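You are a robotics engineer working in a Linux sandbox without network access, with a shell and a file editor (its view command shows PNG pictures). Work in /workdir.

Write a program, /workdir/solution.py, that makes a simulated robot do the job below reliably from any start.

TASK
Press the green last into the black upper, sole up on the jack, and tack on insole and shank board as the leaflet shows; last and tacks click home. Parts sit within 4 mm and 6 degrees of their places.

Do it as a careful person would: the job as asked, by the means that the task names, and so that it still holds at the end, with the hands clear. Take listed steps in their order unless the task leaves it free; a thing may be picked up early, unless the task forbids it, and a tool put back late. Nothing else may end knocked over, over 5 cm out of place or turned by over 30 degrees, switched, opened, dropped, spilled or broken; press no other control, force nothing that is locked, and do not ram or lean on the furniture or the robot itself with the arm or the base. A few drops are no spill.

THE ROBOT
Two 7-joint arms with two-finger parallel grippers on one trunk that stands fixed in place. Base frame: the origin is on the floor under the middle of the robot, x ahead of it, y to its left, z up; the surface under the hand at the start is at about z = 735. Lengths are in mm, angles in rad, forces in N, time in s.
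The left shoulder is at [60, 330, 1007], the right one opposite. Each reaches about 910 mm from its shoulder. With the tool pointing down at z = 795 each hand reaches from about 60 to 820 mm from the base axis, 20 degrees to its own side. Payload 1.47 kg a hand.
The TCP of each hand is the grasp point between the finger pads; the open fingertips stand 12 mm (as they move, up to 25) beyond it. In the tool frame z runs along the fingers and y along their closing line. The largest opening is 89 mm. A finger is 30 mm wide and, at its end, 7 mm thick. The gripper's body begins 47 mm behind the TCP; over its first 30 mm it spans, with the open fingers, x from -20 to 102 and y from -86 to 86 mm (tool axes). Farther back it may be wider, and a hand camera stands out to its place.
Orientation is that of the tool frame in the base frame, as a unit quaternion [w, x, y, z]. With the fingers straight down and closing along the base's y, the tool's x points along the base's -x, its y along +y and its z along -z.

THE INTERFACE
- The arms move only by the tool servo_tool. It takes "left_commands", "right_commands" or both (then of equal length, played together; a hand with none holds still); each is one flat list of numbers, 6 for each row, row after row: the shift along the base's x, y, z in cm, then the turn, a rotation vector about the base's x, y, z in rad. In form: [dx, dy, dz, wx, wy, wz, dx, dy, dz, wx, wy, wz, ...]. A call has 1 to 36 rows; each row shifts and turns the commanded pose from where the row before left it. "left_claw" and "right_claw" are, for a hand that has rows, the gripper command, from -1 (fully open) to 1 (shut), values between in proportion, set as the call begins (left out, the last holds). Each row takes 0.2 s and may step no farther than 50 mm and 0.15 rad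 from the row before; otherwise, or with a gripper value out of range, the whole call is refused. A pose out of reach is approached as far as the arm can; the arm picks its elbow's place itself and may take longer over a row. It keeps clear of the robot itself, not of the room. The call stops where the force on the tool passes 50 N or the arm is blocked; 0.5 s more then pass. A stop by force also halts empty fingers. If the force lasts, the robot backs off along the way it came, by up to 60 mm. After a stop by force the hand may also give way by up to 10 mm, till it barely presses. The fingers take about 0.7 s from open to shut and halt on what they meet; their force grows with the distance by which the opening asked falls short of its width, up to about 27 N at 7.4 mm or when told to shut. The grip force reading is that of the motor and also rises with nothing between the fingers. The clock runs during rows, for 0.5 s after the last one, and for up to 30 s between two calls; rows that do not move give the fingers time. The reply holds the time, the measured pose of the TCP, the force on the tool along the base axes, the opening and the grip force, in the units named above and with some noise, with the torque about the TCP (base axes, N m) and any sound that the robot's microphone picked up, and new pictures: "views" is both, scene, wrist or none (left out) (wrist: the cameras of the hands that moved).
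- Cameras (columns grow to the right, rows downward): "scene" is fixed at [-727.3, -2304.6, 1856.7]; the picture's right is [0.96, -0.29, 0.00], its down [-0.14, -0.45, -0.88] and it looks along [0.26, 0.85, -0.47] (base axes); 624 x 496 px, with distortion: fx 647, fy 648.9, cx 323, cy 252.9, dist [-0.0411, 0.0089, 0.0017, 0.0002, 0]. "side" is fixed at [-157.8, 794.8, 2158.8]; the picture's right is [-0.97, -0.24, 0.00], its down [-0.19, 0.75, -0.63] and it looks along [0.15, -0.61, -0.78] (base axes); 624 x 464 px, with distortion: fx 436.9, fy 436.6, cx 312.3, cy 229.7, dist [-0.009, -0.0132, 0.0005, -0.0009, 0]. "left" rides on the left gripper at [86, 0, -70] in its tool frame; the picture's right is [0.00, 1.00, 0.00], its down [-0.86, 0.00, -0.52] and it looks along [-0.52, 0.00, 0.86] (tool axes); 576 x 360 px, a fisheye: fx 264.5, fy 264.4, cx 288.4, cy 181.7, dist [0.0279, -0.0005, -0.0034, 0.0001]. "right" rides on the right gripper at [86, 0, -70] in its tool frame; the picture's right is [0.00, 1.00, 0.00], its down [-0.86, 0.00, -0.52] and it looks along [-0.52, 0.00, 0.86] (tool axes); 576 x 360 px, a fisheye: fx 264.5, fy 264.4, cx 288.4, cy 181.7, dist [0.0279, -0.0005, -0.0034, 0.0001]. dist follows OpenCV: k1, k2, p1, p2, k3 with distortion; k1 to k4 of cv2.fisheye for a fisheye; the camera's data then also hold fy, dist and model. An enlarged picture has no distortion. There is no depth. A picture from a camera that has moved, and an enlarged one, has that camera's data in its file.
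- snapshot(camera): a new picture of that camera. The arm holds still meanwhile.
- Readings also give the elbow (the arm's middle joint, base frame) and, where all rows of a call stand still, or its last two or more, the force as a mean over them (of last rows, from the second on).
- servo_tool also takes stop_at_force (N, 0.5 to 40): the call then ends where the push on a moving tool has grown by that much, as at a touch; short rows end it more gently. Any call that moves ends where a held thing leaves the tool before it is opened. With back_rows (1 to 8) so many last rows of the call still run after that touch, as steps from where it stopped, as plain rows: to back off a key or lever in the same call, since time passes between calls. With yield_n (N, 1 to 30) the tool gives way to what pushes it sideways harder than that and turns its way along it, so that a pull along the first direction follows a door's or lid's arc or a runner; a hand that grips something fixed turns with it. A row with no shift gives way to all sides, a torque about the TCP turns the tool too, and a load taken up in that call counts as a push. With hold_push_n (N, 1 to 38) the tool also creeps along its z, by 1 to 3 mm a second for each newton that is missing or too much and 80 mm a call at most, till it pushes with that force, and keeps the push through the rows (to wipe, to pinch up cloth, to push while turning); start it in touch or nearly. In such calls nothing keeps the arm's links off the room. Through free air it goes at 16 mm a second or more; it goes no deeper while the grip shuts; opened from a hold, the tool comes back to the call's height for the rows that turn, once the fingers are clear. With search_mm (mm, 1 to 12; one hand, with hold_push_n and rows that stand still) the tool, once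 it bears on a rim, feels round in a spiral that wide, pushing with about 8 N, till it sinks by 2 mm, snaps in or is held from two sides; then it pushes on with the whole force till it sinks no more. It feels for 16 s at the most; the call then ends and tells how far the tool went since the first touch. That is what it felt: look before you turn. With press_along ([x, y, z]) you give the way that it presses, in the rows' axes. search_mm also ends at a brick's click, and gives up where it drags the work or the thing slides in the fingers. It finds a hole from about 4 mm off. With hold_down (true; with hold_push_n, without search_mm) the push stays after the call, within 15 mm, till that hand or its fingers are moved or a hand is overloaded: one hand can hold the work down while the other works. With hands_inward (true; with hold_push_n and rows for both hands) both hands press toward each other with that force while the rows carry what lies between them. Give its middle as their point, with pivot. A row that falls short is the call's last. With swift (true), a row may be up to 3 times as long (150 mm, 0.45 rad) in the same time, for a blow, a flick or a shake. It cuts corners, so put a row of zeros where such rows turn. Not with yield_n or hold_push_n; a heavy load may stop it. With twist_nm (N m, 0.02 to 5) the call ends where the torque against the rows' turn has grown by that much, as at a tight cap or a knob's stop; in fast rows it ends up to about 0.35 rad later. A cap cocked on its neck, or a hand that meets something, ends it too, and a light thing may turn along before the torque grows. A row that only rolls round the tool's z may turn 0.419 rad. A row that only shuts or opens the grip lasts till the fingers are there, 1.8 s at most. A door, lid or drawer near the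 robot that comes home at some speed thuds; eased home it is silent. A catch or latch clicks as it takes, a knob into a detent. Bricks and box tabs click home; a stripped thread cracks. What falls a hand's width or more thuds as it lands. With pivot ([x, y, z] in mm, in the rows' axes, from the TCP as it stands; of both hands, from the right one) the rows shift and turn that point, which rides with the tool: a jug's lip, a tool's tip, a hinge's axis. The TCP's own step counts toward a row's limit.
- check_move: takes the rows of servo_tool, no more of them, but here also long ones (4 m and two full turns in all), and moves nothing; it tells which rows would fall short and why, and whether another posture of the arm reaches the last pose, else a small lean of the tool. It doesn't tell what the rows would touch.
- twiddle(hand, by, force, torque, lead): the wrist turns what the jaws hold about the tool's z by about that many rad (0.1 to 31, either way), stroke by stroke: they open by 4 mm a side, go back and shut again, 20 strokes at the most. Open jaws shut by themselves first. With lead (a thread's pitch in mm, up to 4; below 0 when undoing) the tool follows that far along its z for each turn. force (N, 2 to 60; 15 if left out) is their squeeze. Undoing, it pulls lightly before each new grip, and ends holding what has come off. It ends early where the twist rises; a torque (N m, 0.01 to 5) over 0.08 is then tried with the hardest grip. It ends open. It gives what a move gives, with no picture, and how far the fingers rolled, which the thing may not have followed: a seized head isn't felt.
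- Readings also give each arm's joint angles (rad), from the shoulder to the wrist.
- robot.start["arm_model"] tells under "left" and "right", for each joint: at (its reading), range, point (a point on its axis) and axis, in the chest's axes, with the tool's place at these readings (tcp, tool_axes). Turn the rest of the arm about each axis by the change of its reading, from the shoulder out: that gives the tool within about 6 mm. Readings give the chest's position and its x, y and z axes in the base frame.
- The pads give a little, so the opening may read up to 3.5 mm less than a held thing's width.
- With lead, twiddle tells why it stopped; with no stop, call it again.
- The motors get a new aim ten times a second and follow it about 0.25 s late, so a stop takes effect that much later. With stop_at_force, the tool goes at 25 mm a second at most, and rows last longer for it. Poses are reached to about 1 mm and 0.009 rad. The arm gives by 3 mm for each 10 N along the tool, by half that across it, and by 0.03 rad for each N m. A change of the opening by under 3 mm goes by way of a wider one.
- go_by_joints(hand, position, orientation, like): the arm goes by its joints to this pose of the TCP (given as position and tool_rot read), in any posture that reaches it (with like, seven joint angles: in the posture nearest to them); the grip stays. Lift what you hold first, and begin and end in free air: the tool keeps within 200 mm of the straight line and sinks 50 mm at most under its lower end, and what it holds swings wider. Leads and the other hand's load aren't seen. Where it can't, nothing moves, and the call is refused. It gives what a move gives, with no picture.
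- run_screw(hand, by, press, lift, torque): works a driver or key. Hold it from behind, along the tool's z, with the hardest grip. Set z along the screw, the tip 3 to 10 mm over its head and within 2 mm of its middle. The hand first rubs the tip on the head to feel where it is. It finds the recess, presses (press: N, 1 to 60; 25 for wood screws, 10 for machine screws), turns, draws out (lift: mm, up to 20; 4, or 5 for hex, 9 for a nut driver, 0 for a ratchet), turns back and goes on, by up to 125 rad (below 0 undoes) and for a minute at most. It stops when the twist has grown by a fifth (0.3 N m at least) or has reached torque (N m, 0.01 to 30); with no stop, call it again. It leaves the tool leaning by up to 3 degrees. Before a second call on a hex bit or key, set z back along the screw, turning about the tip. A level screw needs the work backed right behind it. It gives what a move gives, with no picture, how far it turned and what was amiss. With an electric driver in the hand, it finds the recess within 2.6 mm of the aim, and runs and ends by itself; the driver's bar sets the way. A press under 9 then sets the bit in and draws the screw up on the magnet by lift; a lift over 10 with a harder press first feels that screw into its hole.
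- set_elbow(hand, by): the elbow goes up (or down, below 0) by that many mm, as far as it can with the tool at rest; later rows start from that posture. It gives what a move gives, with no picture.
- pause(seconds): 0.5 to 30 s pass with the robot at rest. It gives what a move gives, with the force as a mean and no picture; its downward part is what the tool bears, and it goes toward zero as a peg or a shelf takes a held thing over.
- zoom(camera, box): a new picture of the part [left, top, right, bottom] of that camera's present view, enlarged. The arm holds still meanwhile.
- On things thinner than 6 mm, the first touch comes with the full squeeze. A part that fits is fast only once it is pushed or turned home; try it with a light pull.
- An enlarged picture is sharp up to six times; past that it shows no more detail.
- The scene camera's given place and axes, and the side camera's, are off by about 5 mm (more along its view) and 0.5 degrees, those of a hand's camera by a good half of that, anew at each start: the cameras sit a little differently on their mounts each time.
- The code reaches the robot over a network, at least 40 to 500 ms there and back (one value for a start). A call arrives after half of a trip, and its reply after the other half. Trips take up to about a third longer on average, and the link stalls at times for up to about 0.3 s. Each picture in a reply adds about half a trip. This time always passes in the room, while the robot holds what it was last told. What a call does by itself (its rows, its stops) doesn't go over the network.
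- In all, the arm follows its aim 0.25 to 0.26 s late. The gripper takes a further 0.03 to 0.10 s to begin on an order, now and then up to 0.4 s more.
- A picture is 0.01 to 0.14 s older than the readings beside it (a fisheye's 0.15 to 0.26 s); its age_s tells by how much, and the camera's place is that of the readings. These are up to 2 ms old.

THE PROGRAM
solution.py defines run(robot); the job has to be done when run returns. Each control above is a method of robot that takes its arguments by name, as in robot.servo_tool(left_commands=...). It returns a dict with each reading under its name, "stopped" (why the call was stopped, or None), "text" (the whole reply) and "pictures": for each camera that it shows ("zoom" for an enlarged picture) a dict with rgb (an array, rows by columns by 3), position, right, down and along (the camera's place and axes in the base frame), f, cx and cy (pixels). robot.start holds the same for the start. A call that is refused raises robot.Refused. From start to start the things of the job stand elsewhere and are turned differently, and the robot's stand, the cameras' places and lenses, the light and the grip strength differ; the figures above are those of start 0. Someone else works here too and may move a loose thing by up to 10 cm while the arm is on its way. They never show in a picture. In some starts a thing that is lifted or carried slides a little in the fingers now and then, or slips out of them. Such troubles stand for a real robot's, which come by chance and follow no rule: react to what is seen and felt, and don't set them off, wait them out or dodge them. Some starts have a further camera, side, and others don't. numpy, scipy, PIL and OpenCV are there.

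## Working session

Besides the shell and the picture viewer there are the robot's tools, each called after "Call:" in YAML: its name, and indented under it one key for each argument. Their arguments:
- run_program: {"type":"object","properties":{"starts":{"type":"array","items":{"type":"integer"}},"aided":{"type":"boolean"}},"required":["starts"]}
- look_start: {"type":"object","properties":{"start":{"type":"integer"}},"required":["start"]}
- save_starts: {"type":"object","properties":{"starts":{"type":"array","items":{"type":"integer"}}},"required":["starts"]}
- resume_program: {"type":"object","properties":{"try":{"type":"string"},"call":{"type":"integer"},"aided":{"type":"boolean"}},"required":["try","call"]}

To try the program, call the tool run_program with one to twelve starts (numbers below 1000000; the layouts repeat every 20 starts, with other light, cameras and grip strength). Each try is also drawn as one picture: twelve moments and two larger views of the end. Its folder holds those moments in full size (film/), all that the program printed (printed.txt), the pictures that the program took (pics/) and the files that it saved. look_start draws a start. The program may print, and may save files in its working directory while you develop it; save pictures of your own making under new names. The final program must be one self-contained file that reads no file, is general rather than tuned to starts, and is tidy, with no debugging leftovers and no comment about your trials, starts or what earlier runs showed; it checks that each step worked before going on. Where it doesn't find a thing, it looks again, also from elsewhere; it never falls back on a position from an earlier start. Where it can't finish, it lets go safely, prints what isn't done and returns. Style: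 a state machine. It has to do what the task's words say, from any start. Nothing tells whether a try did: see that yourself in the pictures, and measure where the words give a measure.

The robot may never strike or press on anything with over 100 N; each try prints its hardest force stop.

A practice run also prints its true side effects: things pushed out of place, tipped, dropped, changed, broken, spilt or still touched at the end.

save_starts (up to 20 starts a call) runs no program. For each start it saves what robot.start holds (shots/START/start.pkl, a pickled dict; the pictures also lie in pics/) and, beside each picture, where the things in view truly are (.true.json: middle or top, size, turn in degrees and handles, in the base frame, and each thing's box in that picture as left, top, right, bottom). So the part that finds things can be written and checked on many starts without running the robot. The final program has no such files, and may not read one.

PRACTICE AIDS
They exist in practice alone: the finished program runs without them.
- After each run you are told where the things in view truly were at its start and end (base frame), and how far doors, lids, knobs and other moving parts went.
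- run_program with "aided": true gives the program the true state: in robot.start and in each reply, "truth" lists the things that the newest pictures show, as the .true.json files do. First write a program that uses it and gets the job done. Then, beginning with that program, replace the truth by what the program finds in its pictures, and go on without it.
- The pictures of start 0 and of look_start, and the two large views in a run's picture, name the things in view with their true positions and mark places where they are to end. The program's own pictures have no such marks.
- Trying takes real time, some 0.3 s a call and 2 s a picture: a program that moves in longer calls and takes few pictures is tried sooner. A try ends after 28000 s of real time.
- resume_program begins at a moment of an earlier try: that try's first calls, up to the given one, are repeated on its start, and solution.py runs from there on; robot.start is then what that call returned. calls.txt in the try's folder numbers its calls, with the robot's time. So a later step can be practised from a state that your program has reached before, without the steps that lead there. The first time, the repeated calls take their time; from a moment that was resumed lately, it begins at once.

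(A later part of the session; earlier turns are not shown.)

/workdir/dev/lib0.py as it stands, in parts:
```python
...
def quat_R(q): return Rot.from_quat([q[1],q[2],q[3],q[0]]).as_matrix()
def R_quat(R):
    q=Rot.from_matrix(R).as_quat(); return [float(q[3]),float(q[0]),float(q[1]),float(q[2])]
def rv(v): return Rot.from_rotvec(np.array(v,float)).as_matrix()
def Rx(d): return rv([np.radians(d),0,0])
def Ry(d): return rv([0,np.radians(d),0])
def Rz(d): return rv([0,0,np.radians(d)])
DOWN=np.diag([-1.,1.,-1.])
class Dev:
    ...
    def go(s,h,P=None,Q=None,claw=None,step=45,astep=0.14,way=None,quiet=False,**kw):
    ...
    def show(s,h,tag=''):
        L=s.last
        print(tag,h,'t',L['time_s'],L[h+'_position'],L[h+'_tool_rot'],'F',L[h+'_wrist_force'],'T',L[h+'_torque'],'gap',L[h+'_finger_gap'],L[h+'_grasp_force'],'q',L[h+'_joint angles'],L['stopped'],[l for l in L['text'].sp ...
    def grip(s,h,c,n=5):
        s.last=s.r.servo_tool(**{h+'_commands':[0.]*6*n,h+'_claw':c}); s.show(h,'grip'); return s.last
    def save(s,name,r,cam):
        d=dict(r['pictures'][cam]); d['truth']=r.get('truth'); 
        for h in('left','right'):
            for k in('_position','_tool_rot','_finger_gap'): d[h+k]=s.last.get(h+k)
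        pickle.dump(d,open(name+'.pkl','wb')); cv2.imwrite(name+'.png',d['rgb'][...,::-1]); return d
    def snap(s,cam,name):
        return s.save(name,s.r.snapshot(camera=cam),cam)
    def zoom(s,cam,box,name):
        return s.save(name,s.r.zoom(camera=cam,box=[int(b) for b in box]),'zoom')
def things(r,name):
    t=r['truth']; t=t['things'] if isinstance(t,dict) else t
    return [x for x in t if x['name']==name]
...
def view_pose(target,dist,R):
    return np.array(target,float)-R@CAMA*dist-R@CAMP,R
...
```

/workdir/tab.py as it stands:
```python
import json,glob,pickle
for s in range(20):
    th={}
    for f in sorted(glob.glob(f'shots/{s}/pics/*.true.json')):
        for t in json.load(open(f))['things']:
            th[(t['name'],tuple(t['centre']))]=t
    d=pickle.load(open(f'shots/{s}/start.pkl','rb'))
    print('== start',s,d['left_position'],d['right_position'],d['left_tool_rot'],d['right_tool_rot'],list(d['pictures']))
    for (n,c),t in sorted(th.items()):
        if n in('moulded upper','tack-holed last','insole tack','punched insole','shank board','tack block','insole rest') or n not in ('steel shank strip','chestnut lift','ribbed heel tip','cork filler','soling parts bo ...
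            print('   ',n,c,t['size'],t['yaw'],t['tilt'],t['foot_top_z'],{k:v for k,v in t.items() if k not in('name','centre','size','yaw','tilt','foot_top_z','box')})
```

Call:
run_program:
  starts: [5]

```text
start 5: the program ran to its end; ended at 79 s after 45 calls; force stops 0; side effects: none; picture: runs/004_start5/film.png
truly, at the start (base frame, mm): moulded upper middle [498.0, 289.0, 773.0], turned 4.0 degrees; punched insole middle [500.0, 20.0, 750.0], turned 0.0 degrees; shank board middle [445.0, -70.0, 750.0], turned 0.0 degrees; tack-holed last middle [451.0, 416.0, 777.0], turned -2.0 degrees; insole tack middle [331.0, 73.0, 741.0], turned -45.0 degrees; insole tack middle [460.0, -149.0, 757.0], turned 92.0 degrees; insole tack middle [557.0, 91.0, 745.0], turned -40.0 degrees; tack block middle [460.0, -149.0, 746.0], turned -88.0 degrees; steel shank strip middle [410.0, -238.0, 750.0], turned 0.0 degrees; insole rest middle [500.0, -15.0, 742.0], turned -90.0 degrees; cork filler middle [535.0, -238.0, 751.0], turned 0.0 degrees; chestnut lift middle [370.0, -325.0, 752.0], turned 0.0 degrees; ribbed heel tip middle [448.0, -325.0, 753.0], turned -90.0 degrees; tan lift middle [524.0, -325.0, 752.0], turned 0.0 degrees; lasting leaflet middle [797.0, 163.0, 868.0], turned -96.0 degrees; soling parts board middle [485.0, -340.0, 742.0], turned -90.0 degrees
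truly, at the end (base frame, mm): moulded upper middle [498.0, 289.0, 773.0], turned 4.0 degrees; punched insole middle [500.0, 20.0, 750.0], turned 0.0 degrees; shank board middle [445.0, -70.0, 750.0], turned 0.0 degrees; tack-holed last middle [451.0, 416.0, 777.0], turned -2.0 degrees; insole tack middle [331.0, 73.0, 741.0], turned -45.0 degrees; insole tack middle [460.0, -149.0, 757.0], turned 92.0 degrees; insole tack middle [557.0, 91.0, 745.0], turned -40.0 degrees; chestnut lift middle [370.0, -325.0, 752.0], turned 0.0 degrees; ribbed heel tip middle [448.0, -325.0, 753.0], turned -90.0 degrees; steel shank strip middle [410.0, -238.0, 750.0], turned 0.0 degrees; lasting leaflet middle [797.0, 163.0, 868.0], turned -96.0 degrees; soling parts board middle [485.0, -340.0, 742.0], turned -90.0 degrees; tan lift middle [524.0, -325.0, 752.0], turned 0.0 degrees; insole rest middle [500.0, -15.0, 742.0], turned -90.0 degrees; left-foot leather outsole middle [485.0, -430.0, 751.0], turned 0.0 degrees; cork filler middle [535.0, -238.0, 751.0], turned 0.0 degrees
29.2, 948.7] [-0.267, -0.002, 0.964, 0.002] F [-0.1, -0.1, -0.2] T [-0.02, -0.03, 0.0] gap 89.0 0.1 q [0.679, 1.042, -0.496, 0.555, 0.668, 2.086, -2.644] None []
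 left t 37.3 [414.6, -30.5, 939.3] [-0.013, 0.004, 1.0, -0.003] F [0.0, -0.6, 0.9] T [0.01, 0.0, 0.01] gap 89.0 0.0 q [1.548, 0.22, -0.82, 1.927, 0.206, 1.086, -2.508] None []
 left t 41.1 [520.4, -29.2, 922.4] [-0.287, 0.0, 0.958, 0.001] F [0.2, 0.1, 0.0] T [-0.04, 0.06, 0.03] gap 89.0 0.1 q [0.595, 1.196, -0.438, 0.337, 0.696, 2.152, -2.59] None []
 left t 44.3 [433.5, 15.4, 940.9] [-0.007, 0.382, 0.924, 0.005] F [0.4, -0.3, -1.1] T [-0.03, -0.02, 0.02] gap 89.0 0.0 q [-0.36, 0.218, 1.127, 1.991, -0.227, 1.084, -3.056] None []
 left t 47.3 [517.6, 67.5, 921.8] [-0.259, 0.07, 0.93, -0.252] F [-0.5, 0.3, -0.2] T [-0.02, -0.02, 0.0] gap 89.0 0.0 q [-0.4, 0.752, 0.922, 1.531, 0.094, 1.431, -2.854] None []
 left t 51.6 [487.4, 41.4, 935.7] [-0.064, 0.603, 0.794, -0.051] F [0.5, 0.0, 0.9] T [-0.02, -0.01, -0.01] gap 89.0 0.1 q [-0.278, 1.714, 2.173, 1.632, -1.506, 2.21, -3.056] None []
 left t 55.2 [526.7, 140.4, 975.3] [-0.269, 0.0, 0.963, 0.003] F [0.4, -0.1, -0.3] T [-0.01, -0.05, 0.0] gap 89.0 0.0 q [-0.267, 1.52, 2.138, 1.077, -1.248, 2.424, -2.012] None []
 left t 58.7 [408.6, 140.3, 962.1] [0.034, 0.002, 0.999, -0.001] F [0.1, 0.3, 1.1] T [0.02, 0.02, 0.03] gap 89.0 0.0 q [-0.679, 1.737, 2.231, 2.217, -1.365, 2.189, -1.62] None []
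 left t 61.7 [554.2, 140.0, 940.7] [-0.349, 0.002, 0.937, 0.0] F [0.0, 0.1, -0.5] T [0.01, 0.03, 0.01] gap 89.0 0.0 q [0.028, 1.393, 1.927, 0.44, -1.326, 2.482, -2.384] None []
 left t 65.1 [432.4, 198.2, 962.3] [0.032, 0.379, 0.925, -0.012] F [0.5, 0.1, -0.2] T [-0.01, 0.04, 0.0] gap 89.0 0.1 q [-0.869, 1.759, 2.236, 2.225, -1.342, 2.154, -2.564] None []
 left t 68.6 [517.4, 57.4, 951.1] [-0.232, -0.018, 0.947, 0.222] F [-0.5, -0.7, 0.0] T [0.01, -0.03, -0.03] gap 89.0 0.0 q [0.424, 1.269, 1.515, 0.321, -1.407, 2.492, -2.337] None []
 left t 72.6 [527.8, 238.2, 949.6] [-0.26, 0.069, 0.931, -0.248] F [0.1, -0.1, 0.1] T [-0.01, 0.03, -0.02] gap 89.0 0.0 q [-0.778, 1.695, 2.054, 1.403, -0.956, 2.122, -2.325] None []
 left t 76.5 [502.7, 247.9, 944.7] [-0.048, 0.499, 0.85, -0.163] F [-1.4, -0.1, 0.2] T [0.03, 0.0, 0.01] gap 89.0 0.1 q [-0.579, 2.054, 2.56, 1.791, -1.52, 2.508, -3.06] None []
 left t 78.3 [502.7, 247.9, 944.8] [-0.048, 0.499, 0.85, -0.163] F [-1.0, -0.1, 0.0] T [-0.02, -0.04, -0.02] gap 89.0 0.0 q [-0.579, 2.054, 2.56, 1.791, -1.52, 2.508, -3.06] None []
```

```bash
cd /workdir; cat > dev/mont.py <<'E'
import sys,cv2,numpy as np
# mont.py cols scale files...
cols=int(sys.argv[1]);sc=float(sys.argv[2]);fs=sys.argv[3:]
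ims=[]
for f in fs:
    im=cv2.imread(f); im=cv2.resize(im,None,fx=sc,fy=sc,interpolation=cv2.INTER_AREA if sc<1 else cv2.INTER_CUBIC)
    cv2.putText(im,f.split('/')[-1][:-4],(4,14),0,.5,(0,255,255),1); ims.append(im)
H=max(i.shape[0] for i in ims);W=max(i.shape[1] for i in ims)
ims=[cv2.copyMakeBorder(i,0,H-i.shape[0],0,W-i.shape[1],0) for i in ims]
while len(ims)%cols: ims.append(np.zeros_like(ims[0]))
cv2.imwrite('/workdir/tmp/m.png',np.vstack([np.hstack(ims[i:i+cols]) for i in range(0,len(ims),cols)]))
E
python3 dev/mont.py 6 0.5 runs/004_start5/v*.png
```

```text
(no output)
```

View /workdir/tmp/m.png

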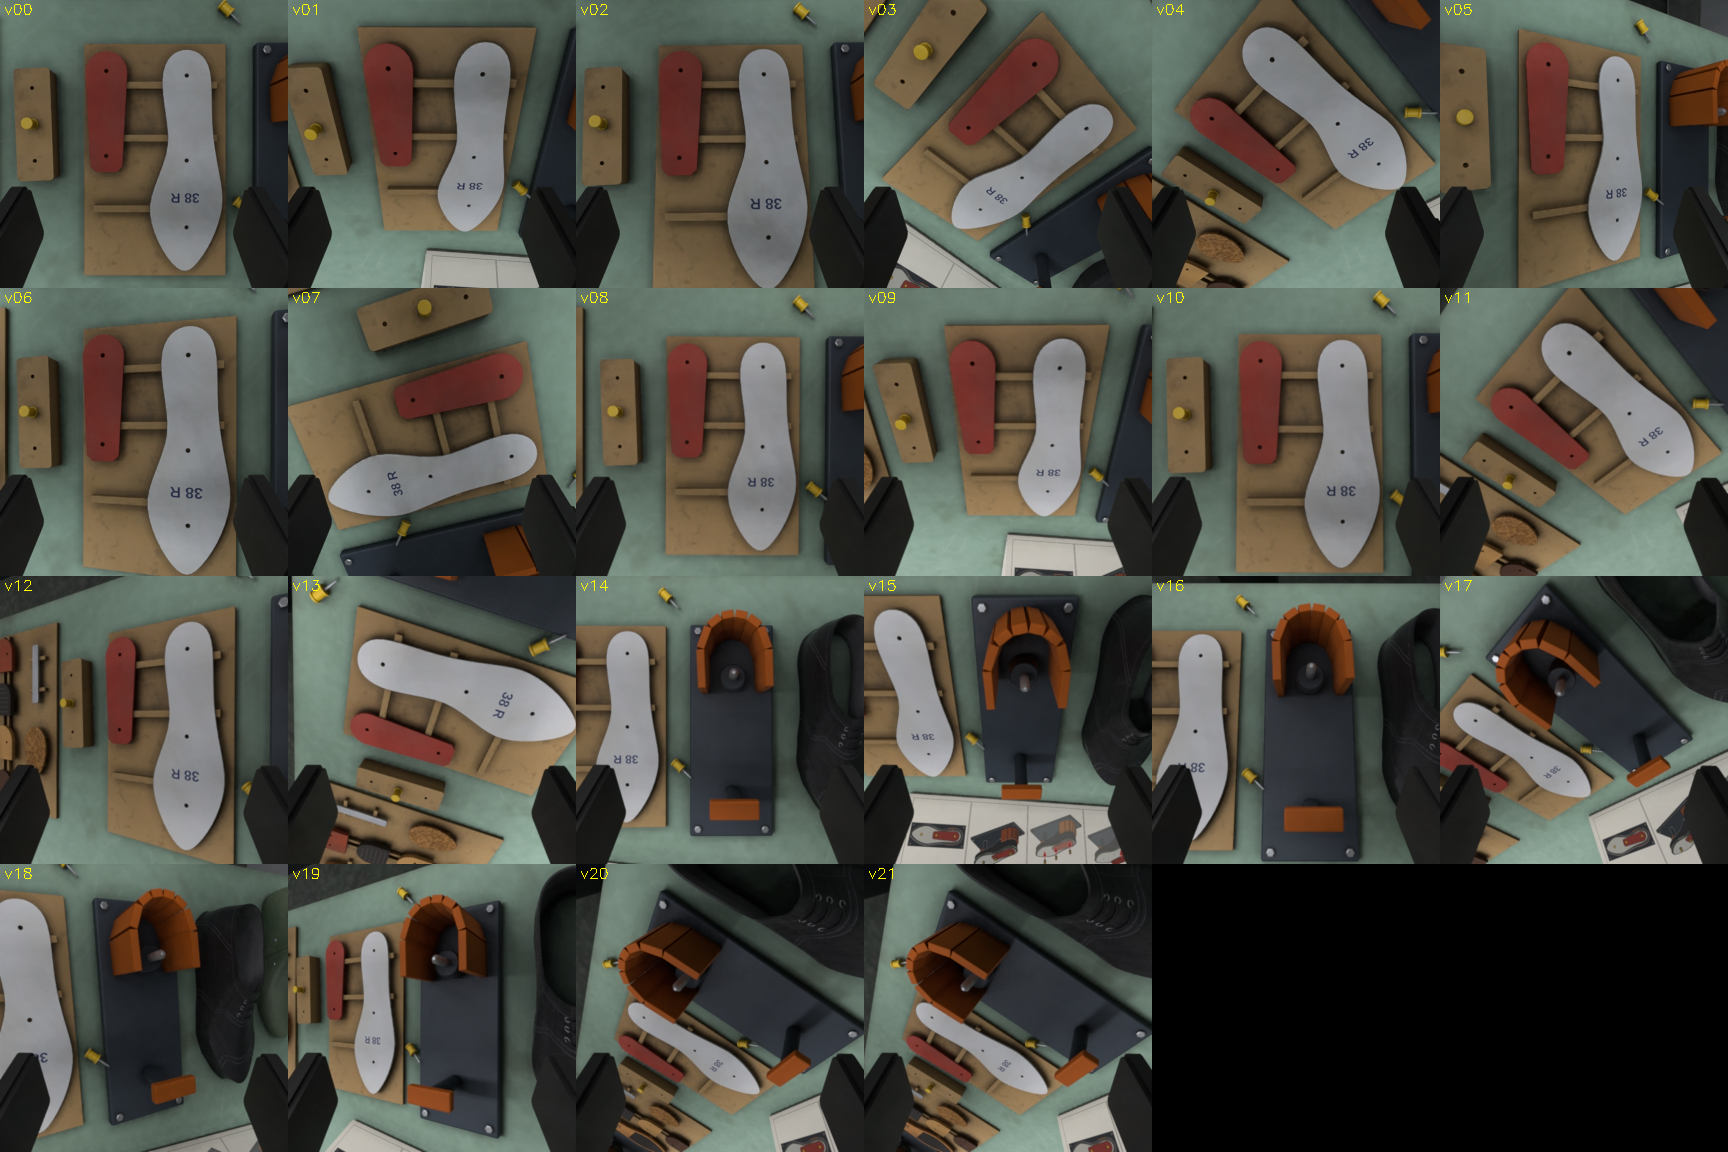

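```bash
cd /workdir; cat > dev/geo.py <<'E'
import sys; sys.path.insert(0,'/workdir/dev')
from lib0 import *
from scipy.optimize import least_squares
np.set_printoptions(precision=2,suppress=True,linewidth=200)
def load(f): return pickle.load(open(f,'rb'))
def camRt(c,corr=None):
    A=np.array([c['right'],c['down'],c['along']]).T; u,_,v=np.linalg.svd(A); A=u@v
    p=np.array(c['position'],float)
    if corr is not None: p=p+A@corr[:3]; A=A@rv(corr[3:6])
    return A,p
def proj(c,X,corr=None):
    A,p=camRt(c,corr); q=(np.asarray(X,float)-p)@A
    if c.get('model')=='fisheye':
        r=np.hypot(q[...,0],q[...,1]); th=np.arctan2(r,q[...,2]); k=c['dist']
        td=th*(1+k[0]*th**2+k[1]*th**4+k[2]*th**6+k[3]*th**8)/np.maximum(r,1e-9)
        return np.stack([c['f']*q[...,0]*td+c['cx'],c['fy']*q[...,1]*td+c['cy']],-1)
    return np.stack([c['f']*q[...,0]/q[...,2]+c['cx'],c['f']*q[...,1]/q[...,2]+c['cy']],-1)
def ray(c,uv,corr=None):
    A,p=camRt(c,corr); uv=np.asarray(uv,float)
    d=np.stack([(uv[...,0]-c['cx'])/c['f'],(uv[...,1]-c['cy'])/c['f'],np.ones(uv.shape[:-1])],-1)@A.T
    return p,d/np.linalg.norm(d,axis=-1,keepdims=True)
def onz(c,uv,z,corr=None):
    p,d=ray(c,uv,corr); return p+d*((z-p[2])/d[...,2:3])
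def tri(cs,uvs,corrs=None):
    M=np.zeros((3,3));b=np.zeros(3)
    for i,(c,uv) in enumerate(zip(cs,uvs)):
        p,d=ray(c,uv,None if corrs is None else corrs[i]); Q=np.eye(3)-np.outer(d,d); M+=Q;b+=Q@p
    return np.linalg.solve(M,b)
def dark_spot(c,uv,rad):
    g=c['rgb'][...,0].astype(float); u,v=np.round(uv).astype(int)
    for it in range(3):
        r=rad if it==0 else 8
        if u-r<0 or v-r<0 or u+r>=g.shape[1] or v+r>=g.shape[0]: return None
        w=g[v-r:v+r+1,u-r:u+r+1]; bg=np.median(w)
        if it==0:
            j=np.unravel_index(cv2.GaussianBlur(w,(0,0),1.5).argmin(),w.shape); u,v=u-r+j[1],v-r+j[0]; continue
        m=np.clip((bg-w)/bg-0.2,0,0.45)
        if m.max()<0.2: return None
        yy,xx=np.mgrid[-r:r+1,-r:r+1]; cu,cv_=u+(m*xx).sum()/m.sum(),v+(m*yy).sum()/m.sum(); u,v=int(round(cu)),int(round(cv_))
    return np.array([cu,cv_])
E
cat > tmp/ba.py <<'E'
import sys; sys.path.insert(0,'/workdir/dev')
from geo import *
V=[load('runs/004_start5/v%02d.pkl'%i) for i in range(20)]
X0=np.array([onz(V[0],np.array(u)*2,752) for u in ([186.5,75],[186.5,160],[186.5,227],[106,70],[106,156])])
print(X0)
obs=[]
for i,c in enumerate(V):
    if i in (14,16,18): continue
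    for j,X in enumerate(X0):
        if i>=14 and i!=19: continue
        u=dark_spot(c,proj(c,X),14)
        if u is not None: obs.append((i,j,u))
def res(x,tool=False):
    X=x[12:].reshape(-1,3); return np.concatenate([proj(V[i],X[j],x[:6] if i<8 else x[6:12])-u for i,j,u in obs])
r=least_squares(res,np.r_[np.zeros(12),X0.ravel()],loss='soft_l1',f_scale=0.5,x_scale=np.r_[[1,1,1,.003,.003,.003]*2,np.ones(15)])
print(r.x[:3],np.degrees(r.x[3:6]),r.x[6:9],np.degrees(r.x[9:12]));print(r.x[12:].reshape(-1,3))
e=res(r.x).reshape(-1,2)
for i in range(20):
    k=[n for n,o in enumerate(obs) if o[0]==i]
    if k: print(i,len(k),e[k].mean(0),e[k].std(0))
np.save('tmp/corr5.npy',r.x[:12])
# with the tool readings instead
Mc=np.array([[0,1,0],[-0.8558,0,-0.5173],[-0.5173,0,0.8558]]).T
for i,c in enumerate(V):
    h='right' if i<8 else 'left'
    R=quat_R(c[h+'_tool_rot']);A,p=camRt(c)
    print(i,R.T@(p-c[h+'_position']),1000*Rot.from_matrix(Mc.T@R.T@A).as_rotvec())
    A=R@Mc; c['right'],c['down'],c['along']=A.T; c['position']=np.array(c[h+'_position'])+R@[86,0,-70 if h=='left' else -68]
r=least_squares(res,np.r_[np.zeros(12),X0.ravel()],loss='soft_l1',f_scale=0.5,x_scale=np.r_[[1,1,1,.003,.003,.003]*2,np.ones(15)])
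print(r.x[:3],np.degrees(r.x[3:6]),r.x[6:9],np.degrees(r.x[9:12]));print(res(r.x).std())
E
python3 tmp/ba.py
```

```text
[[402.27  16.65 752.  ]
 [497.87  16.62 752.  ]
 [573.27  16.6  752.  ]
 [396.55 -73.9  752.  ]
 [493.33 -73.96 752.  ]]
[2.12 1.43 3.44] [-0.21  0.23 -0.2 ] [-2.11 -0.25  8.04] [-0.24  0.17 -0.33]
[[405.25  19.16 750.59]
 [500.05  19.4  750.73]
 [574.88  19.53 750.81]
 [400.51 -70.62 750.59]
 [495.27 -70.42 750.8 ]]
0 5 [-0.19 -0.32] [0.04 0.03]
1 5 [0.11 0.86] [0.12 0.16]
2 5 [ 0.15 -0.44] [0.13 0.16]
3 5 [-0.33  0.43] [0.16 0.08]
4 5 [0.26 0.35] [0.12 0.11]
5 5 [ 0.04 -0.35] [0.1  0.23]
6 5 [-0.33 -0.16] [0.08 0.09]
7 5 [ 0.24 -0.03] [0.08 0.06]
8 5 [-0.02 -0.03] [0.04 0.08]
9 5 [-0.08 -0.61] [0.13 0.17]
10 5 [-0.21  0.4 ] [0.12 0.08]
11 5 [-0.7  -0.26] [0.19 0.13]
12 5 [1.44 0.74] [0.19 0.11]
13 5 [ 0.17 -0.14] [0.08 0.06]
19 5 [0.06 0.02] [0.1  0.04]
0 [ 85.46  -0.48 -68.29] [-2.09  0.23  1.04]
1 [ 86.71   0.11 -67.91] [-0.7  -1.99  0.75]
2 [ 85.28   0.14 -68.5 ] [ 1.06 -1.17 -0.02]
3 [ 85.91  -0.2  -68.69] [2.01 1.47 5.23]
4 [ 86.61  -0.52 -68.24] [-2.83  2.65 -1.28]
5 [ 85.52  -0.37 -67.85] [-0.47 -1.65  0.34]
6 [ 85.5    0.23 -68.61] [ 0.18 -0.61  0.08]
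7 [ 85.85  -0.06 -68.16] [-0.23 -1.83 -1.22]
8 [ 86.08  -0.38 -70.58] [-0.8  -1.73  1.27]
9 [ 85.77   0.09 -70.6 ] [-1.51 -0.85 -0.15]
10 [ 86.54  -0.01 -70.9 ] [-2.64 -0.86  0.68]
11 [ 85.56   0.61 -70.97] [ 1.95 -2.67 -3.78]
12 [ 86.16   0.27 -70.35] [-1.94 -2.32  0.42]
13 [ 85.95   0.13 -70.32] [-1.33  0.78  1.88]
14 [ 85.99  -0.05 -70.32] [-1.65 -0.58  2.18]
15 [ 85.62  -0.19 -70.28] [-1.56 -1.26  0.36]
16 [ 85.7    0.48 -70.65] [-1.7   0.94 -1.17]
17 [ 86.17   0.13 -70.75] [-0.97  1.67  2.66]
18 [ 85.16   0.96 -70.37] [-0.92  0.92 -1.98]
19 [ 86.13  -0.26 -70.41] [-0.07 -0.19 -0.04]
[3.32 1.75 1.78] [-0.24 -0.02  0.12] [-1.43  0.67  6.01] [-0.2   0.01 -0.04]
0.5097659382990394
```

```bash
cd /workdir; cat > tmp/j.py <<'E'
import sys; sys.path.insert(0,'/workdir/dev')
from geo import *
ims=[]
for i in (14,15,18,20):
    c=load('runs/004_start5/v%02d.pkl'%i)
    im=(255*(c['rgb'][...,::-1]/255.)**0.65).astype(np.uint8)
    im=cv2.resize(im,None,fx=1.5,fy=1.5,interpolation=cv2.INTER_CUBIC); ims.append(im)
cv2.imwrite('tmp/m.png',np.vstack([np.hstack(ims[:2]),np.hstack(ims[2:])]))
E
python3 tmp/j.py
```

```text
(no output)
```

View /workdir/tmp/m.png

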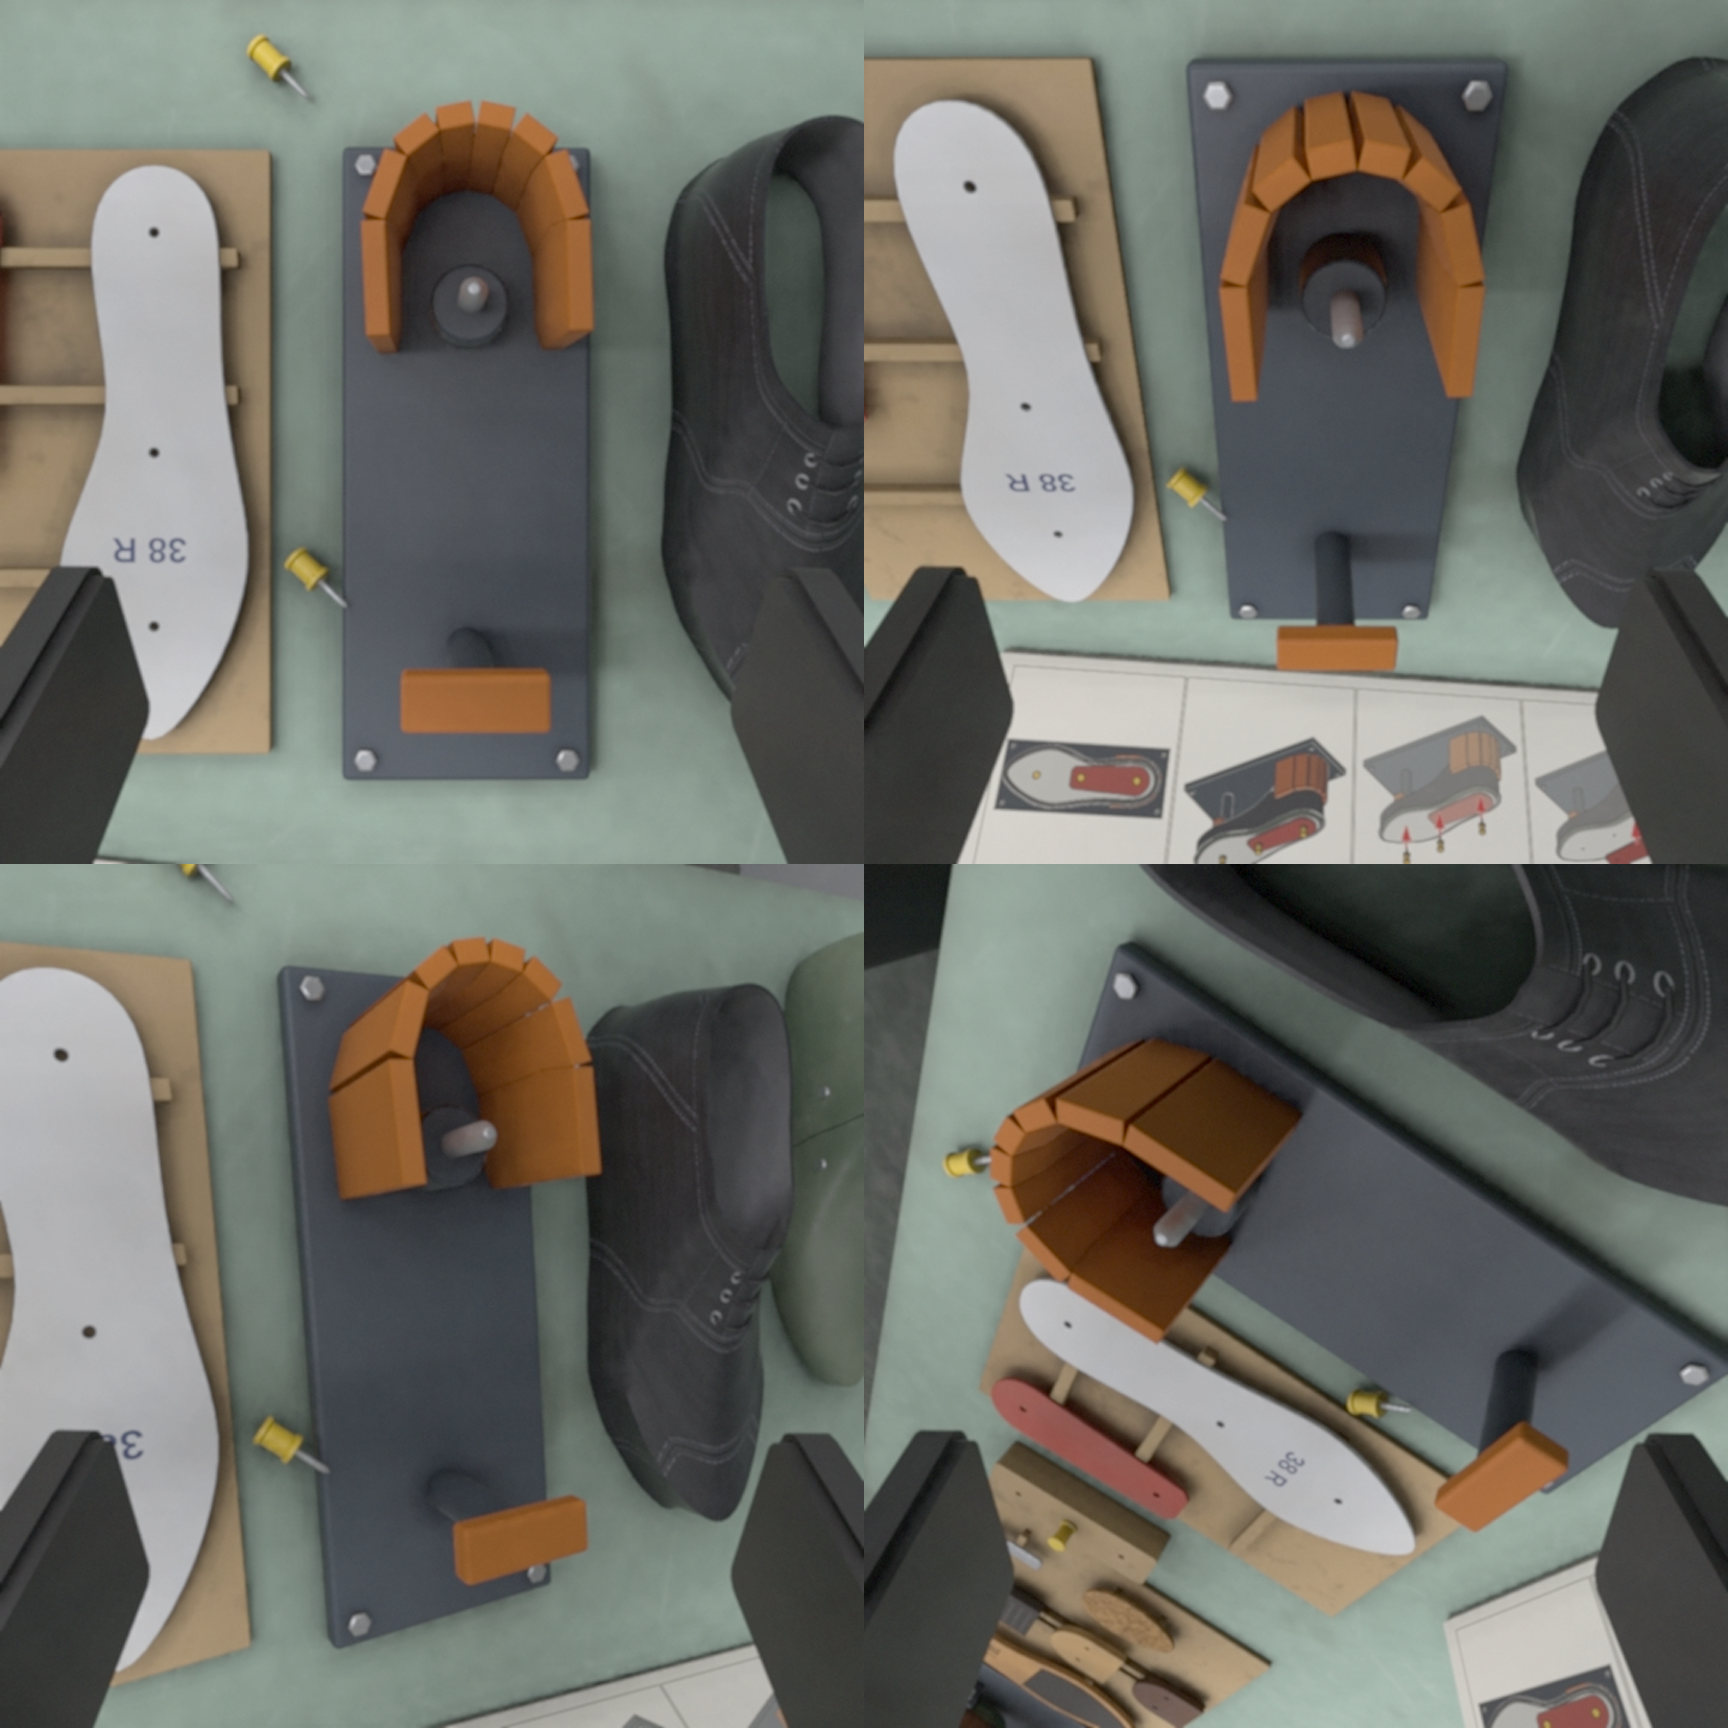

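```bash
cd /workdir; cat > tmp/j2.py <<'E'
import sys; sys.path.insert(0,'/workdir/dev')
from geo import *
V=[load('runs/004_start5/v%02d.pkl'%i) for i in (14,15,18,20)]
off=np.array([[0,0],[864,0],[0,864],[864,864]]); corr=np.load('tmp/corr5.npy')[6:]
P={'bolt heel R':[(365,165),(1217,96),(312,988),None],
'bolt heel L':[None,(1477,96),None,(1126,986)],
'bolt toe R':[(365,761),(1247,612),(359,1624),None],
'bolt toe L':[(567,761),(1410,612),(537,1574),(1693,1375)],
'plate heel R':[(344,149),(1188,62),(279,967),None],
'plate toe R':[(344,778),(1232,618),(335,1647),None],
'plate toe L':[(590,778),(1428,618),(550,1582),None],
'spindle tip':[(474,289),(1347,340),(487,1134),(1163,1238)],
'collar top':[(470,302),(1345,299),(451,1143),None],
'pad near R':[(403,672),(1279,640),(456,1530),(1437,1498)],
'pad far R':[(402,732),(1279,668),(470,1583),(1476,1529)],
'pad far L':[(550,732),(1396,668),(587,1549),(1566,1462)],
'pad near L':[(549,672),(1397,640),(582,1499),(1526,1425)],
'cup R front top outer':[(366,337),(1232,401),(406,1184),(1153,1340)],
'cup R front top inner':[(388,337),(1256,401),(425,1184),(1163,1331)],
'cup L front top outer':[(593,330),(1471,397),(600,1172),(1232,1196)],
'cup L front top inner':[(571,330),(1447,397),(584,1174),(1224,1210)],
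'cup R 1 top outer':[(362,219),(1221,285),(389,1059),None],
'cup R 1 top inner':[(385,219),(1247,285),(412,1059),None],
'cup L 1 top inner':[(567,216),(1456,286),(575,1068),(1123,1143)],
'cup back inner':[(476,124),(1357,170),(487,962),None],
'cup back outer':[(472,101),(1350,146),(484,937),None],
'cup R front bottom outer':[(376,350),None,(342,1198),None],
'cup L front bottom inner':[(541,348),None,(494,1187),None],
}
for k,v in P.items():
    ii=[i for i in range(4) if v[i]]; uv=[(np.array(v[i])-off[i]+.5)/1.5-.5 for i in ii]
    X=tri([V[i] for i in ii],uv,[corr]*4); print(k,X,np.array([np.linalg.norm(proj(V[i],X,corr)-u) for i,u in zip(ii,uv)]))
E
python3 tmp/j2.py
```

```text
bolt heel R [376.29 110.5  749.84] [0.02 0.33 0.27]
bolt heel L [376.11 198.21 748.83] [0.31 0.28]
bolt toe R [633.69 110.86 750.14] [0.22 0.19 0.17]
bolt toe L [634.14 198.54 749.74] [0.02 0.57 1.46 1.07]
plate heel R [366.88 100.45 742.41] [0.39 0.27 0.33]
plate toe R [643.15 101.51 745.82] [0.19 0.54 0.64]
plate toe L [643.89 209.56 744.83] [0.13 0.17 0.24]
spindle tip [439.68 154.24 803.15] [0.48 0.75 0.27 0.48]
collar top [439.17 154.67 773.97] [0.18 0.12 0.12]
pad near R [576.08 129.43 812.52] [2.59 3.51 2.56 1.38]
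pad far R [594.3  130.05 815.18] [1.91 0.4  1.36 1.31]
pad far L [594.1  180.61 814.72] [1.53 0.95 0.76 3.4 ]
pad near L [575.81 180.88 812.5 ] [2.27 3.54 0.54 3.84]
cup R front top outer [456.98 116.72 812.99] [2.25 1.5  1.17 3.34]
cup R front top inner [457.47 124.13 812.59] [1.1  0.6  0.23 1.35]
cup L front top outer [455.07 194.81 813.98] [0.96 0.21 0.18 1.07]
cup L front top inner [455.26 187.53 813.36] [0.41 1.23 0.85 1.87]
cup R 1 top outer [417.01 114.75 811.43] [0.55 0.14 0.72]
cup R 1 top inner [416.88 122.7  811.67] [0.24 0.28 0.4 ]
cup L 1 top inner [416.67 186.21 812.22] [2.06 1.98 2.07 1.02]
cup back inner [383.02 154.21 809.97] [0.7  0.58 0.63]
cup back outer [375.97 152.22 812.32] [1.46 1.23 0.79]
cup R front bottom outer [457.07 115.58 753.58] [1.01 1.09]
cup L front bottom inner [455.16 186.58 750.87] [0.12 0.12]
```

```bash
cd /workdir
cat > dev/kin.py <<'E'
def hat(a): return np.array([[0,-a[2],a[1]],[a[2],0,-a[0]],[-a[1],a[0],0]])
class Kin:
    def __init__(s,start,h):
        m=start['arm_model'][h]; C=np.array(start['chest axes']).T; c=np.array(start['chest position'])
        s.at=np.array(m['at']); s.lo,s.hi=np.array(m['range']).T
        s.pt=np.array(m['point'])@C.T+c; s.ax=np.array(m['axis'])@C.T; s.ax/=np.linalg.norm(s.ax,axis=1)[:,None]
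        s.tcp=C@m['tcp']+c; s.R0=C@np.array(m['tool_axes']).T
        s.K=np.array([hat(a) for a in s.ax]); s.K2=s.K@s.K
    def fk(s,q):
        d=np.asarray(q)-s.at; E=np.eye(3)+np.sin(d)[:,None,None]*s.K+(1-np.cos(d))[:,None,None]*s.K2
        R=np.eye(3);t=np.zeros(3);P=np.zeros((7,3));A=np.zeros((7,3))
        for i in range(7):
            P[i]=R@s.pt[i]+t;A[i]=R@s.ax[i]; R=R@E[i]; t=P[i]-R@s.pt[i]
        return R@s.tcp+t,R@s.R0,P,A
    def ik(s,p,R,q,pull=None,n=60):
        q=np.array(q,float)
        for it in range(n):
            P,Q,pt,ax=s.fk(q); e=np.r_[(p-P)/300,Rot.from_matrix(R@Q.T).as_rotvec()]
            J=np.vstack([np.cross(ax,P-pt).T/300,ax.T]); Ji=J.T@np.linalg.inv(J@J.T+1e-3*np.eye(6))
            dq=Ji@e
            if pull is not None and it<n-10: dq+=0.3*(np.eye(7)-Ji@J)@(pull-q)
            elif np.abs(e).max()<1e-3: return q
            q=np.clip(q+dq*min(1,0.4/np.abs(dq).max()),s.lo+.03,s.hi-.03)
        return None
E
cat > tmp/k.py <<'E'
import sys; sys.path.insert(0,'/workdir/dev')
from geo import *
exec(open('dev/kin.py').read())
st=load('shots/5/start.pkl')
K={h:Kin(st,h) for h in('left','right')}
P,Q,pt,ax=K['left'].fk([-0.579, 2.054, 2.56, 1.791, -1.52, 2.508, -3.06]); print(P,R_quat(Q))
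for h in K:
    P,Q,pt,ax=K[h].fk(np.zeros(7)); print(h,P,Q,pt,ax,sep='\n')
def sol(h,p,R):
    best=[]
    rng=np.random.default_rng(0)
    pull=np.array([0,0,0,1.5,0,1.2,0])
    for t in range(12):
        q0=pull+(rng.normal(size=7)*[.5,.3,.3,.3,1.5,.5,2] if t else 0)
        q=K[h].ik(np.array(p,float),R,q0,pull)
        if q is not None and not any(np.abs(q-b).max()<.3 for b in best): best.append(q)
    print(h,p)
    for q in sorted(best,key=lambda q:np.abs(q-pull).sum())[:3]: print('   ',q,K[h].fk(q)[2][3])
for x,y in((350,340),(683,230),(423,459)): sol('left',[x,y,790],Rz(180)@DOWN)
for x,y in((450,50),(400,100),(500,100)):
    sol('left',[x,y+25,1000],Rx(-90)@Rz(180)@DOWN)
    sol('right',[x,y-25,1000],Rx(90)@DOWN)
    sol('right',[x,y-25,1000],Rx(90)@Rz(180)@DOWN)
for x,y in((400,0),(400,200),(620,100),(490,210)):
    sol('right',[x,y,860],DOWN)
    sol('right',[x,y,860],Rz(180)@DOWN)
E
python3 tmp/k.py
```

```text
[502.48 247.79 944.8 ] [-0.04756310034802241, 0.4996820030199079, 0.8494442465799598, -0.16278857237380379]
left
[ -41.14  329.87 1889.24]
[[-1. -0. -0.]
 [ 0. -1. -0.]
 [-0. -0.  1.]]
[[  59.9   329.9  1007.  ]
 [  59.9   329.9  1007.  ]
 [  59.88  329.94 1300.02]
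 [ 112.38  329.87 1299.95]
 [  34.86  329.9  1642.44]
 [  34.86  329.9  1642.44]
 [ -41.13  329.87 1739.44]]
[[ 0.  0. -1.]
 [-0.  1.  0.]
 [-0. -0. -1.]
 [-0.  1.  0.]
 [ 0.  0. -1.]
 [ 0.  1.  0.]
 [ 0.  0. -1.]]
right
[ -41.07 -329.94 1889.29]
[[-1. -0. -0.]
 [ 0. -1.  0.]
 [-0.  0.  1.]]
[[  59.9  -330.1  1007.  ]
 [  59.9  -330.1  1007.  ]
 [  59.91 -330.1  1300.03]
 [ 112.46 -330.09 1300.  ]
 [  34.97 -330.06 1642.49]
 [  34.97 -330.06 1642.49]
 [ -41.03 -330.04 1739.49]]
[[ 0.  0.  1.]
 [-0.  1.  0.]
 [ 0.  0.  1.]
 [ 0.  1.  0.]
 [-0.  0.  1.]
 [ 0.  1. -0.]
 [-0.  0.  1.]]
left [350, 340, 790]
    [-0.02 -0.22 -0.02  2.88 -0.01  0.48 -0.03] [  46.83  330.73 1304.32]
left [683, 230, 790]
    [ 0.15  0.75  0.01  1.49 -0.01  0.91  0.17] [ 294.57  294.21 1186.52]
left [423, 459, 790]
    [-0.19  0.07 -0.15  2.55  0.02  0.52 -0.36] [ 129.06  351.06 1295.69]
    [ 1.36 -0.46 -1.76  2.51 -0.75  0.69  0.21] [  81.79  476.54 1265.07]
left [450, 75, 1000]
    [-0.04  0.1   0.07  2.41  1.59  1.55 -0.94] [ 141.66  329.76 1293.16]
    [ 1.77 -1.15 -1.54  2.49  0.81  0.57 -0.6 ] [ 165.35  580.86 1127.33]
    [-0.27  0.65  0.31  2.11 -1.66 -1.41  1.98] [ 273.7   371.5  1209.81]
right [450, 25, 1000]
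    [0.05 0.15 0.26 2.35 1.8  1.36 2.18] [ 153.87 -311.67 1288.86]
    [ 2.42 -1.25 -1.94  1.99 -2.17 -0.6  -0.91] [ 305.81 -480.96 1080.36]
right [450, 25, 1000]
    [ 0.1   0.15  0.21  2.35  1.8   1.36 -0.95] [ 153.2  -309.92 1288.96]
    [-0.2   0.73  0.51  2.06 -1.52 -1.19  1.95] [ 289.29 -351.46 1195.51]
    [ 2.12 -1.47 -1.53  2.46  0.46  0.15 -0.37] [ 256.9  -551.06 1038.32]
left [400, 125, 1000]
    [-0.05 -0.03 -0.09  2.57  1.45  1.65 -0.97] [ 102.17  336.66 1301.52]
    [ 0.29 -0.04 -0.42  2.57  1.45  1.64 -0.97] [ 101.63  340.1  1301.5 ]
    [ 1.4  -0.51 -1.46  2.6   1.22  1.19 -0.88] [  87.22  475.61 1265.07]
right [400, 75, 1000]
    [0.18 0.08 0.31 2.44 1.96 1.27 2.13] [ 128.95 -301.13 1295.11]
    [-0.02  0.64  0.47  2.22 -1.3  -1.21 -1.34] [ 272.86 -311.63 1214.18]
    [ 2.42 -1.39 -1.87  2.22 -1.88 -0.36 -1.31] [ 311.67 -484.43 1044.49]
right [400, 75, 1000]
    [ 0.22  0.08  0.27  2.44  1.97  1.27 -1.01] [ 128.24 -300.32 1295.2 ]
    [-0.35  0.79  0.81  2.24 -1.41 -0.98  1.73] [ 293.25 -373.55 1186.65]
    [ 2.27 -1.58 -1.54  2.56  0.21 -0.12 -0.2 ] [ 288.41 -520.87 1005.49]
left [500, 125, 1000]
    [-0.19  0.24  0.09  2.23  1.48  1.62 -0.9 ] [ 179.55  348.46 1278.87]
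    [ 1.77 -1.23 -1.62  2.32  0.55  0.7  -0.42] [ 165.58  590.81 1103.63]
    [-0.23  0.75  0.18  1.85 -1.72 -1.52  2.13] [ 293.58  376.13 1185.41]
right [500, 75, 1000]
    [-0.01  0.35  0.43  2.11  1.79  1.21  2.22] [ 204.94 -309.12 1266.11]
    [ 0.02  0.84  0.38  1.74 -1.48 -1.19 -1.03] [ 310.46 -305.4  1165.83]
    [ 2.67 -1.27 -1.99  1.67 -2.2  -0.65 -0.77] [ 336.93 -417.6  1071.89]
right [500, 75, 1000]
    [ 0.09  0.34  0.33  2.11  1.81  1.24 -0.92] [ 201.41 -300.99 1267.27]
    [-0.03  0.86  0.44  1.74 -1.52 -1.15  2.11] [ 313.33 -315.12 1162.45]
    [ 2.35 -1.49 -1.56  2.22  0.37  0.15 -0.3 ] [ 302.9  -500.21 1032.06]
right [400, 0, 860]
    [ 0.16  0.19  0.63  2.18 -0.16  0.81 -2.26] [ 151.68 -284.05 1286.41]
    [ 2.61 -0.89 -1.63  2.11 -0.98  1.2  -1.7 ] [ 284.69 -400.44 1189.04]
right [400, 0, 860]
    [ 0.47  0.16  0.3   2.18 -0.07  0.81  0.82] [ 139.12 -271.89 1287.98]
    [ 0.11  0.94  1.18  1.55  2.24 -1.27 -1.72] [ 301.75 -253.87 1162.92]
right [400, 200, 860]
    [ 0.57  0.73  0.6   1.43 -0.44  1.11 -1.9 ] [ 236.36 -181.98 1195.51]
right [400, 200, 860]
    [ 0.9   0.65  0.14  1.45 -0.1   1.05  1.05] [ 190.63 -154.95 1209.11]
    [-1.38 -1.15  1.81  1.38  1.1   1.44  0.47] [  57.12  -53.38 1116.68]
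right [620, 100, 860]
    [ 0.51  1.06  0.37  0.76 -0.33  1.36 -2.37] [ 295.4  -177.43 1106.24]
right [620, 100, 860]
    [ 0.64  1.04  0.03  0.77 -0.02  1.34  0.66] [ 282.16 -161.59 1111.  ]
    [ 0.65  1.43 -0.02  0.03  0.02  1.67  0.65] [ 296.47 -149.84  994.63]
right [490, 210, 860]
    [ 0.67  0.97  0.45  0.96 -0.38  1.28 -2.09] [ 255.14 -145.13 1134.6 ]
right [490, 210, 860]
    [ 0.87  0.92  0.06  0.98 -0.05  1.24  0.92] [ 228.71 -126.26 1143.26]
    [-1.75 -1.29  1.79  0.9   1.22  1.58  0.51] [ 161.65  -59.24 1076.98]
```

```bash
cd /workdir; cat >> dev/lib0.py <<'E'
FAR=np.diag([1.,-1.,-1.])
PULL=np.array([0,0,0,1.5,0,1.2,0])
def jump(d,h,P,R,seed=None):
    if not hasattr(d,'K'): d.K={k:Kin(d.r.start,k) for k in('left','right')}
    q=d.K[h].ik(np.array(P,float),R,PULL if seed is None else seed,PULL)
    if q is None: print('NO IK',h,P); return None
    d.last=d.r.go_by_joints(hand=h,position=[float(x) for x in P],orientation=R_quat(R),like=[float(x) for x in q]); d.show(h,'jump'); return d.last
def camview(target,dist,az,tilt,spin=180):
    # camera placed at azimuth az (deg) from target, tilt from vertical; spin: tool yaw
    a=np.radians(az); R=rv(np.radians(tilt)*np.array([-np.sin(a),np.cos(a),0]))@Rz(spin)@Ry(31.15)@DOWN
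    return view_pose(target,dist,R)
def zc(d,h,name,half=110,at=(288,182)):
    return d.zoom(h,[at[0]-half,at[1]-half,at[0]+half,at[1]+half],name)
def tr(r,names=('moulded upper','tack-holed last')):
    for n in names:
        for t in things(r,n): print('   truth',t)
E
cat > dev/e3.py <<'E'
def run(robot):
    d=Dev(robot)
    U=things(robot.start,'moulded upper')[0]; L=things(robot.start,'tack-holed last')[0]
    u=np.array(U['centre']); l=np.array(L['centre'])
    jump(d,'right',[400,-330,1050],FAR)
    i=0
    jump(d,'left',*camview((u+l)/2,330,0,0))
    for nm,c in(('u',u),('l',l)):
      for az,tilt in((0,0),(90,30),(90,50),(-90,25),(180,30),(0,25)):
        d.go('left',*camview(c,320,az,tilt)); zc(d,'left','%s%02d'%(nm,i),125); i+=1
    R=Rz(U['yaw'])@FAR; g=u+Rz(U['yaw'])@[-25,0,0]; g[2]=735+52
    d.go('left',g+[0,0,150],R)
    d.go('left',g,R,stop_at_force=10); d.snap('left','g0')
    d.grip('left',1); tr(d.snap('left','g1'))
    d.go('left',g+[0,0,100],R); tr(d.snap('left','g2'))
    print(robot.pause(seconds=1)['left_wrist_force'])
    d.go('left',[450,200,930],FAR); tr(d.snap('left','g3'))
E
cat dev/lib0.py dev/kin.py dev/e3.py > solution.py; sed -i 's/^def things(r,name):/def things(r,name):/' solution.py
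```

```text
(no output)
```

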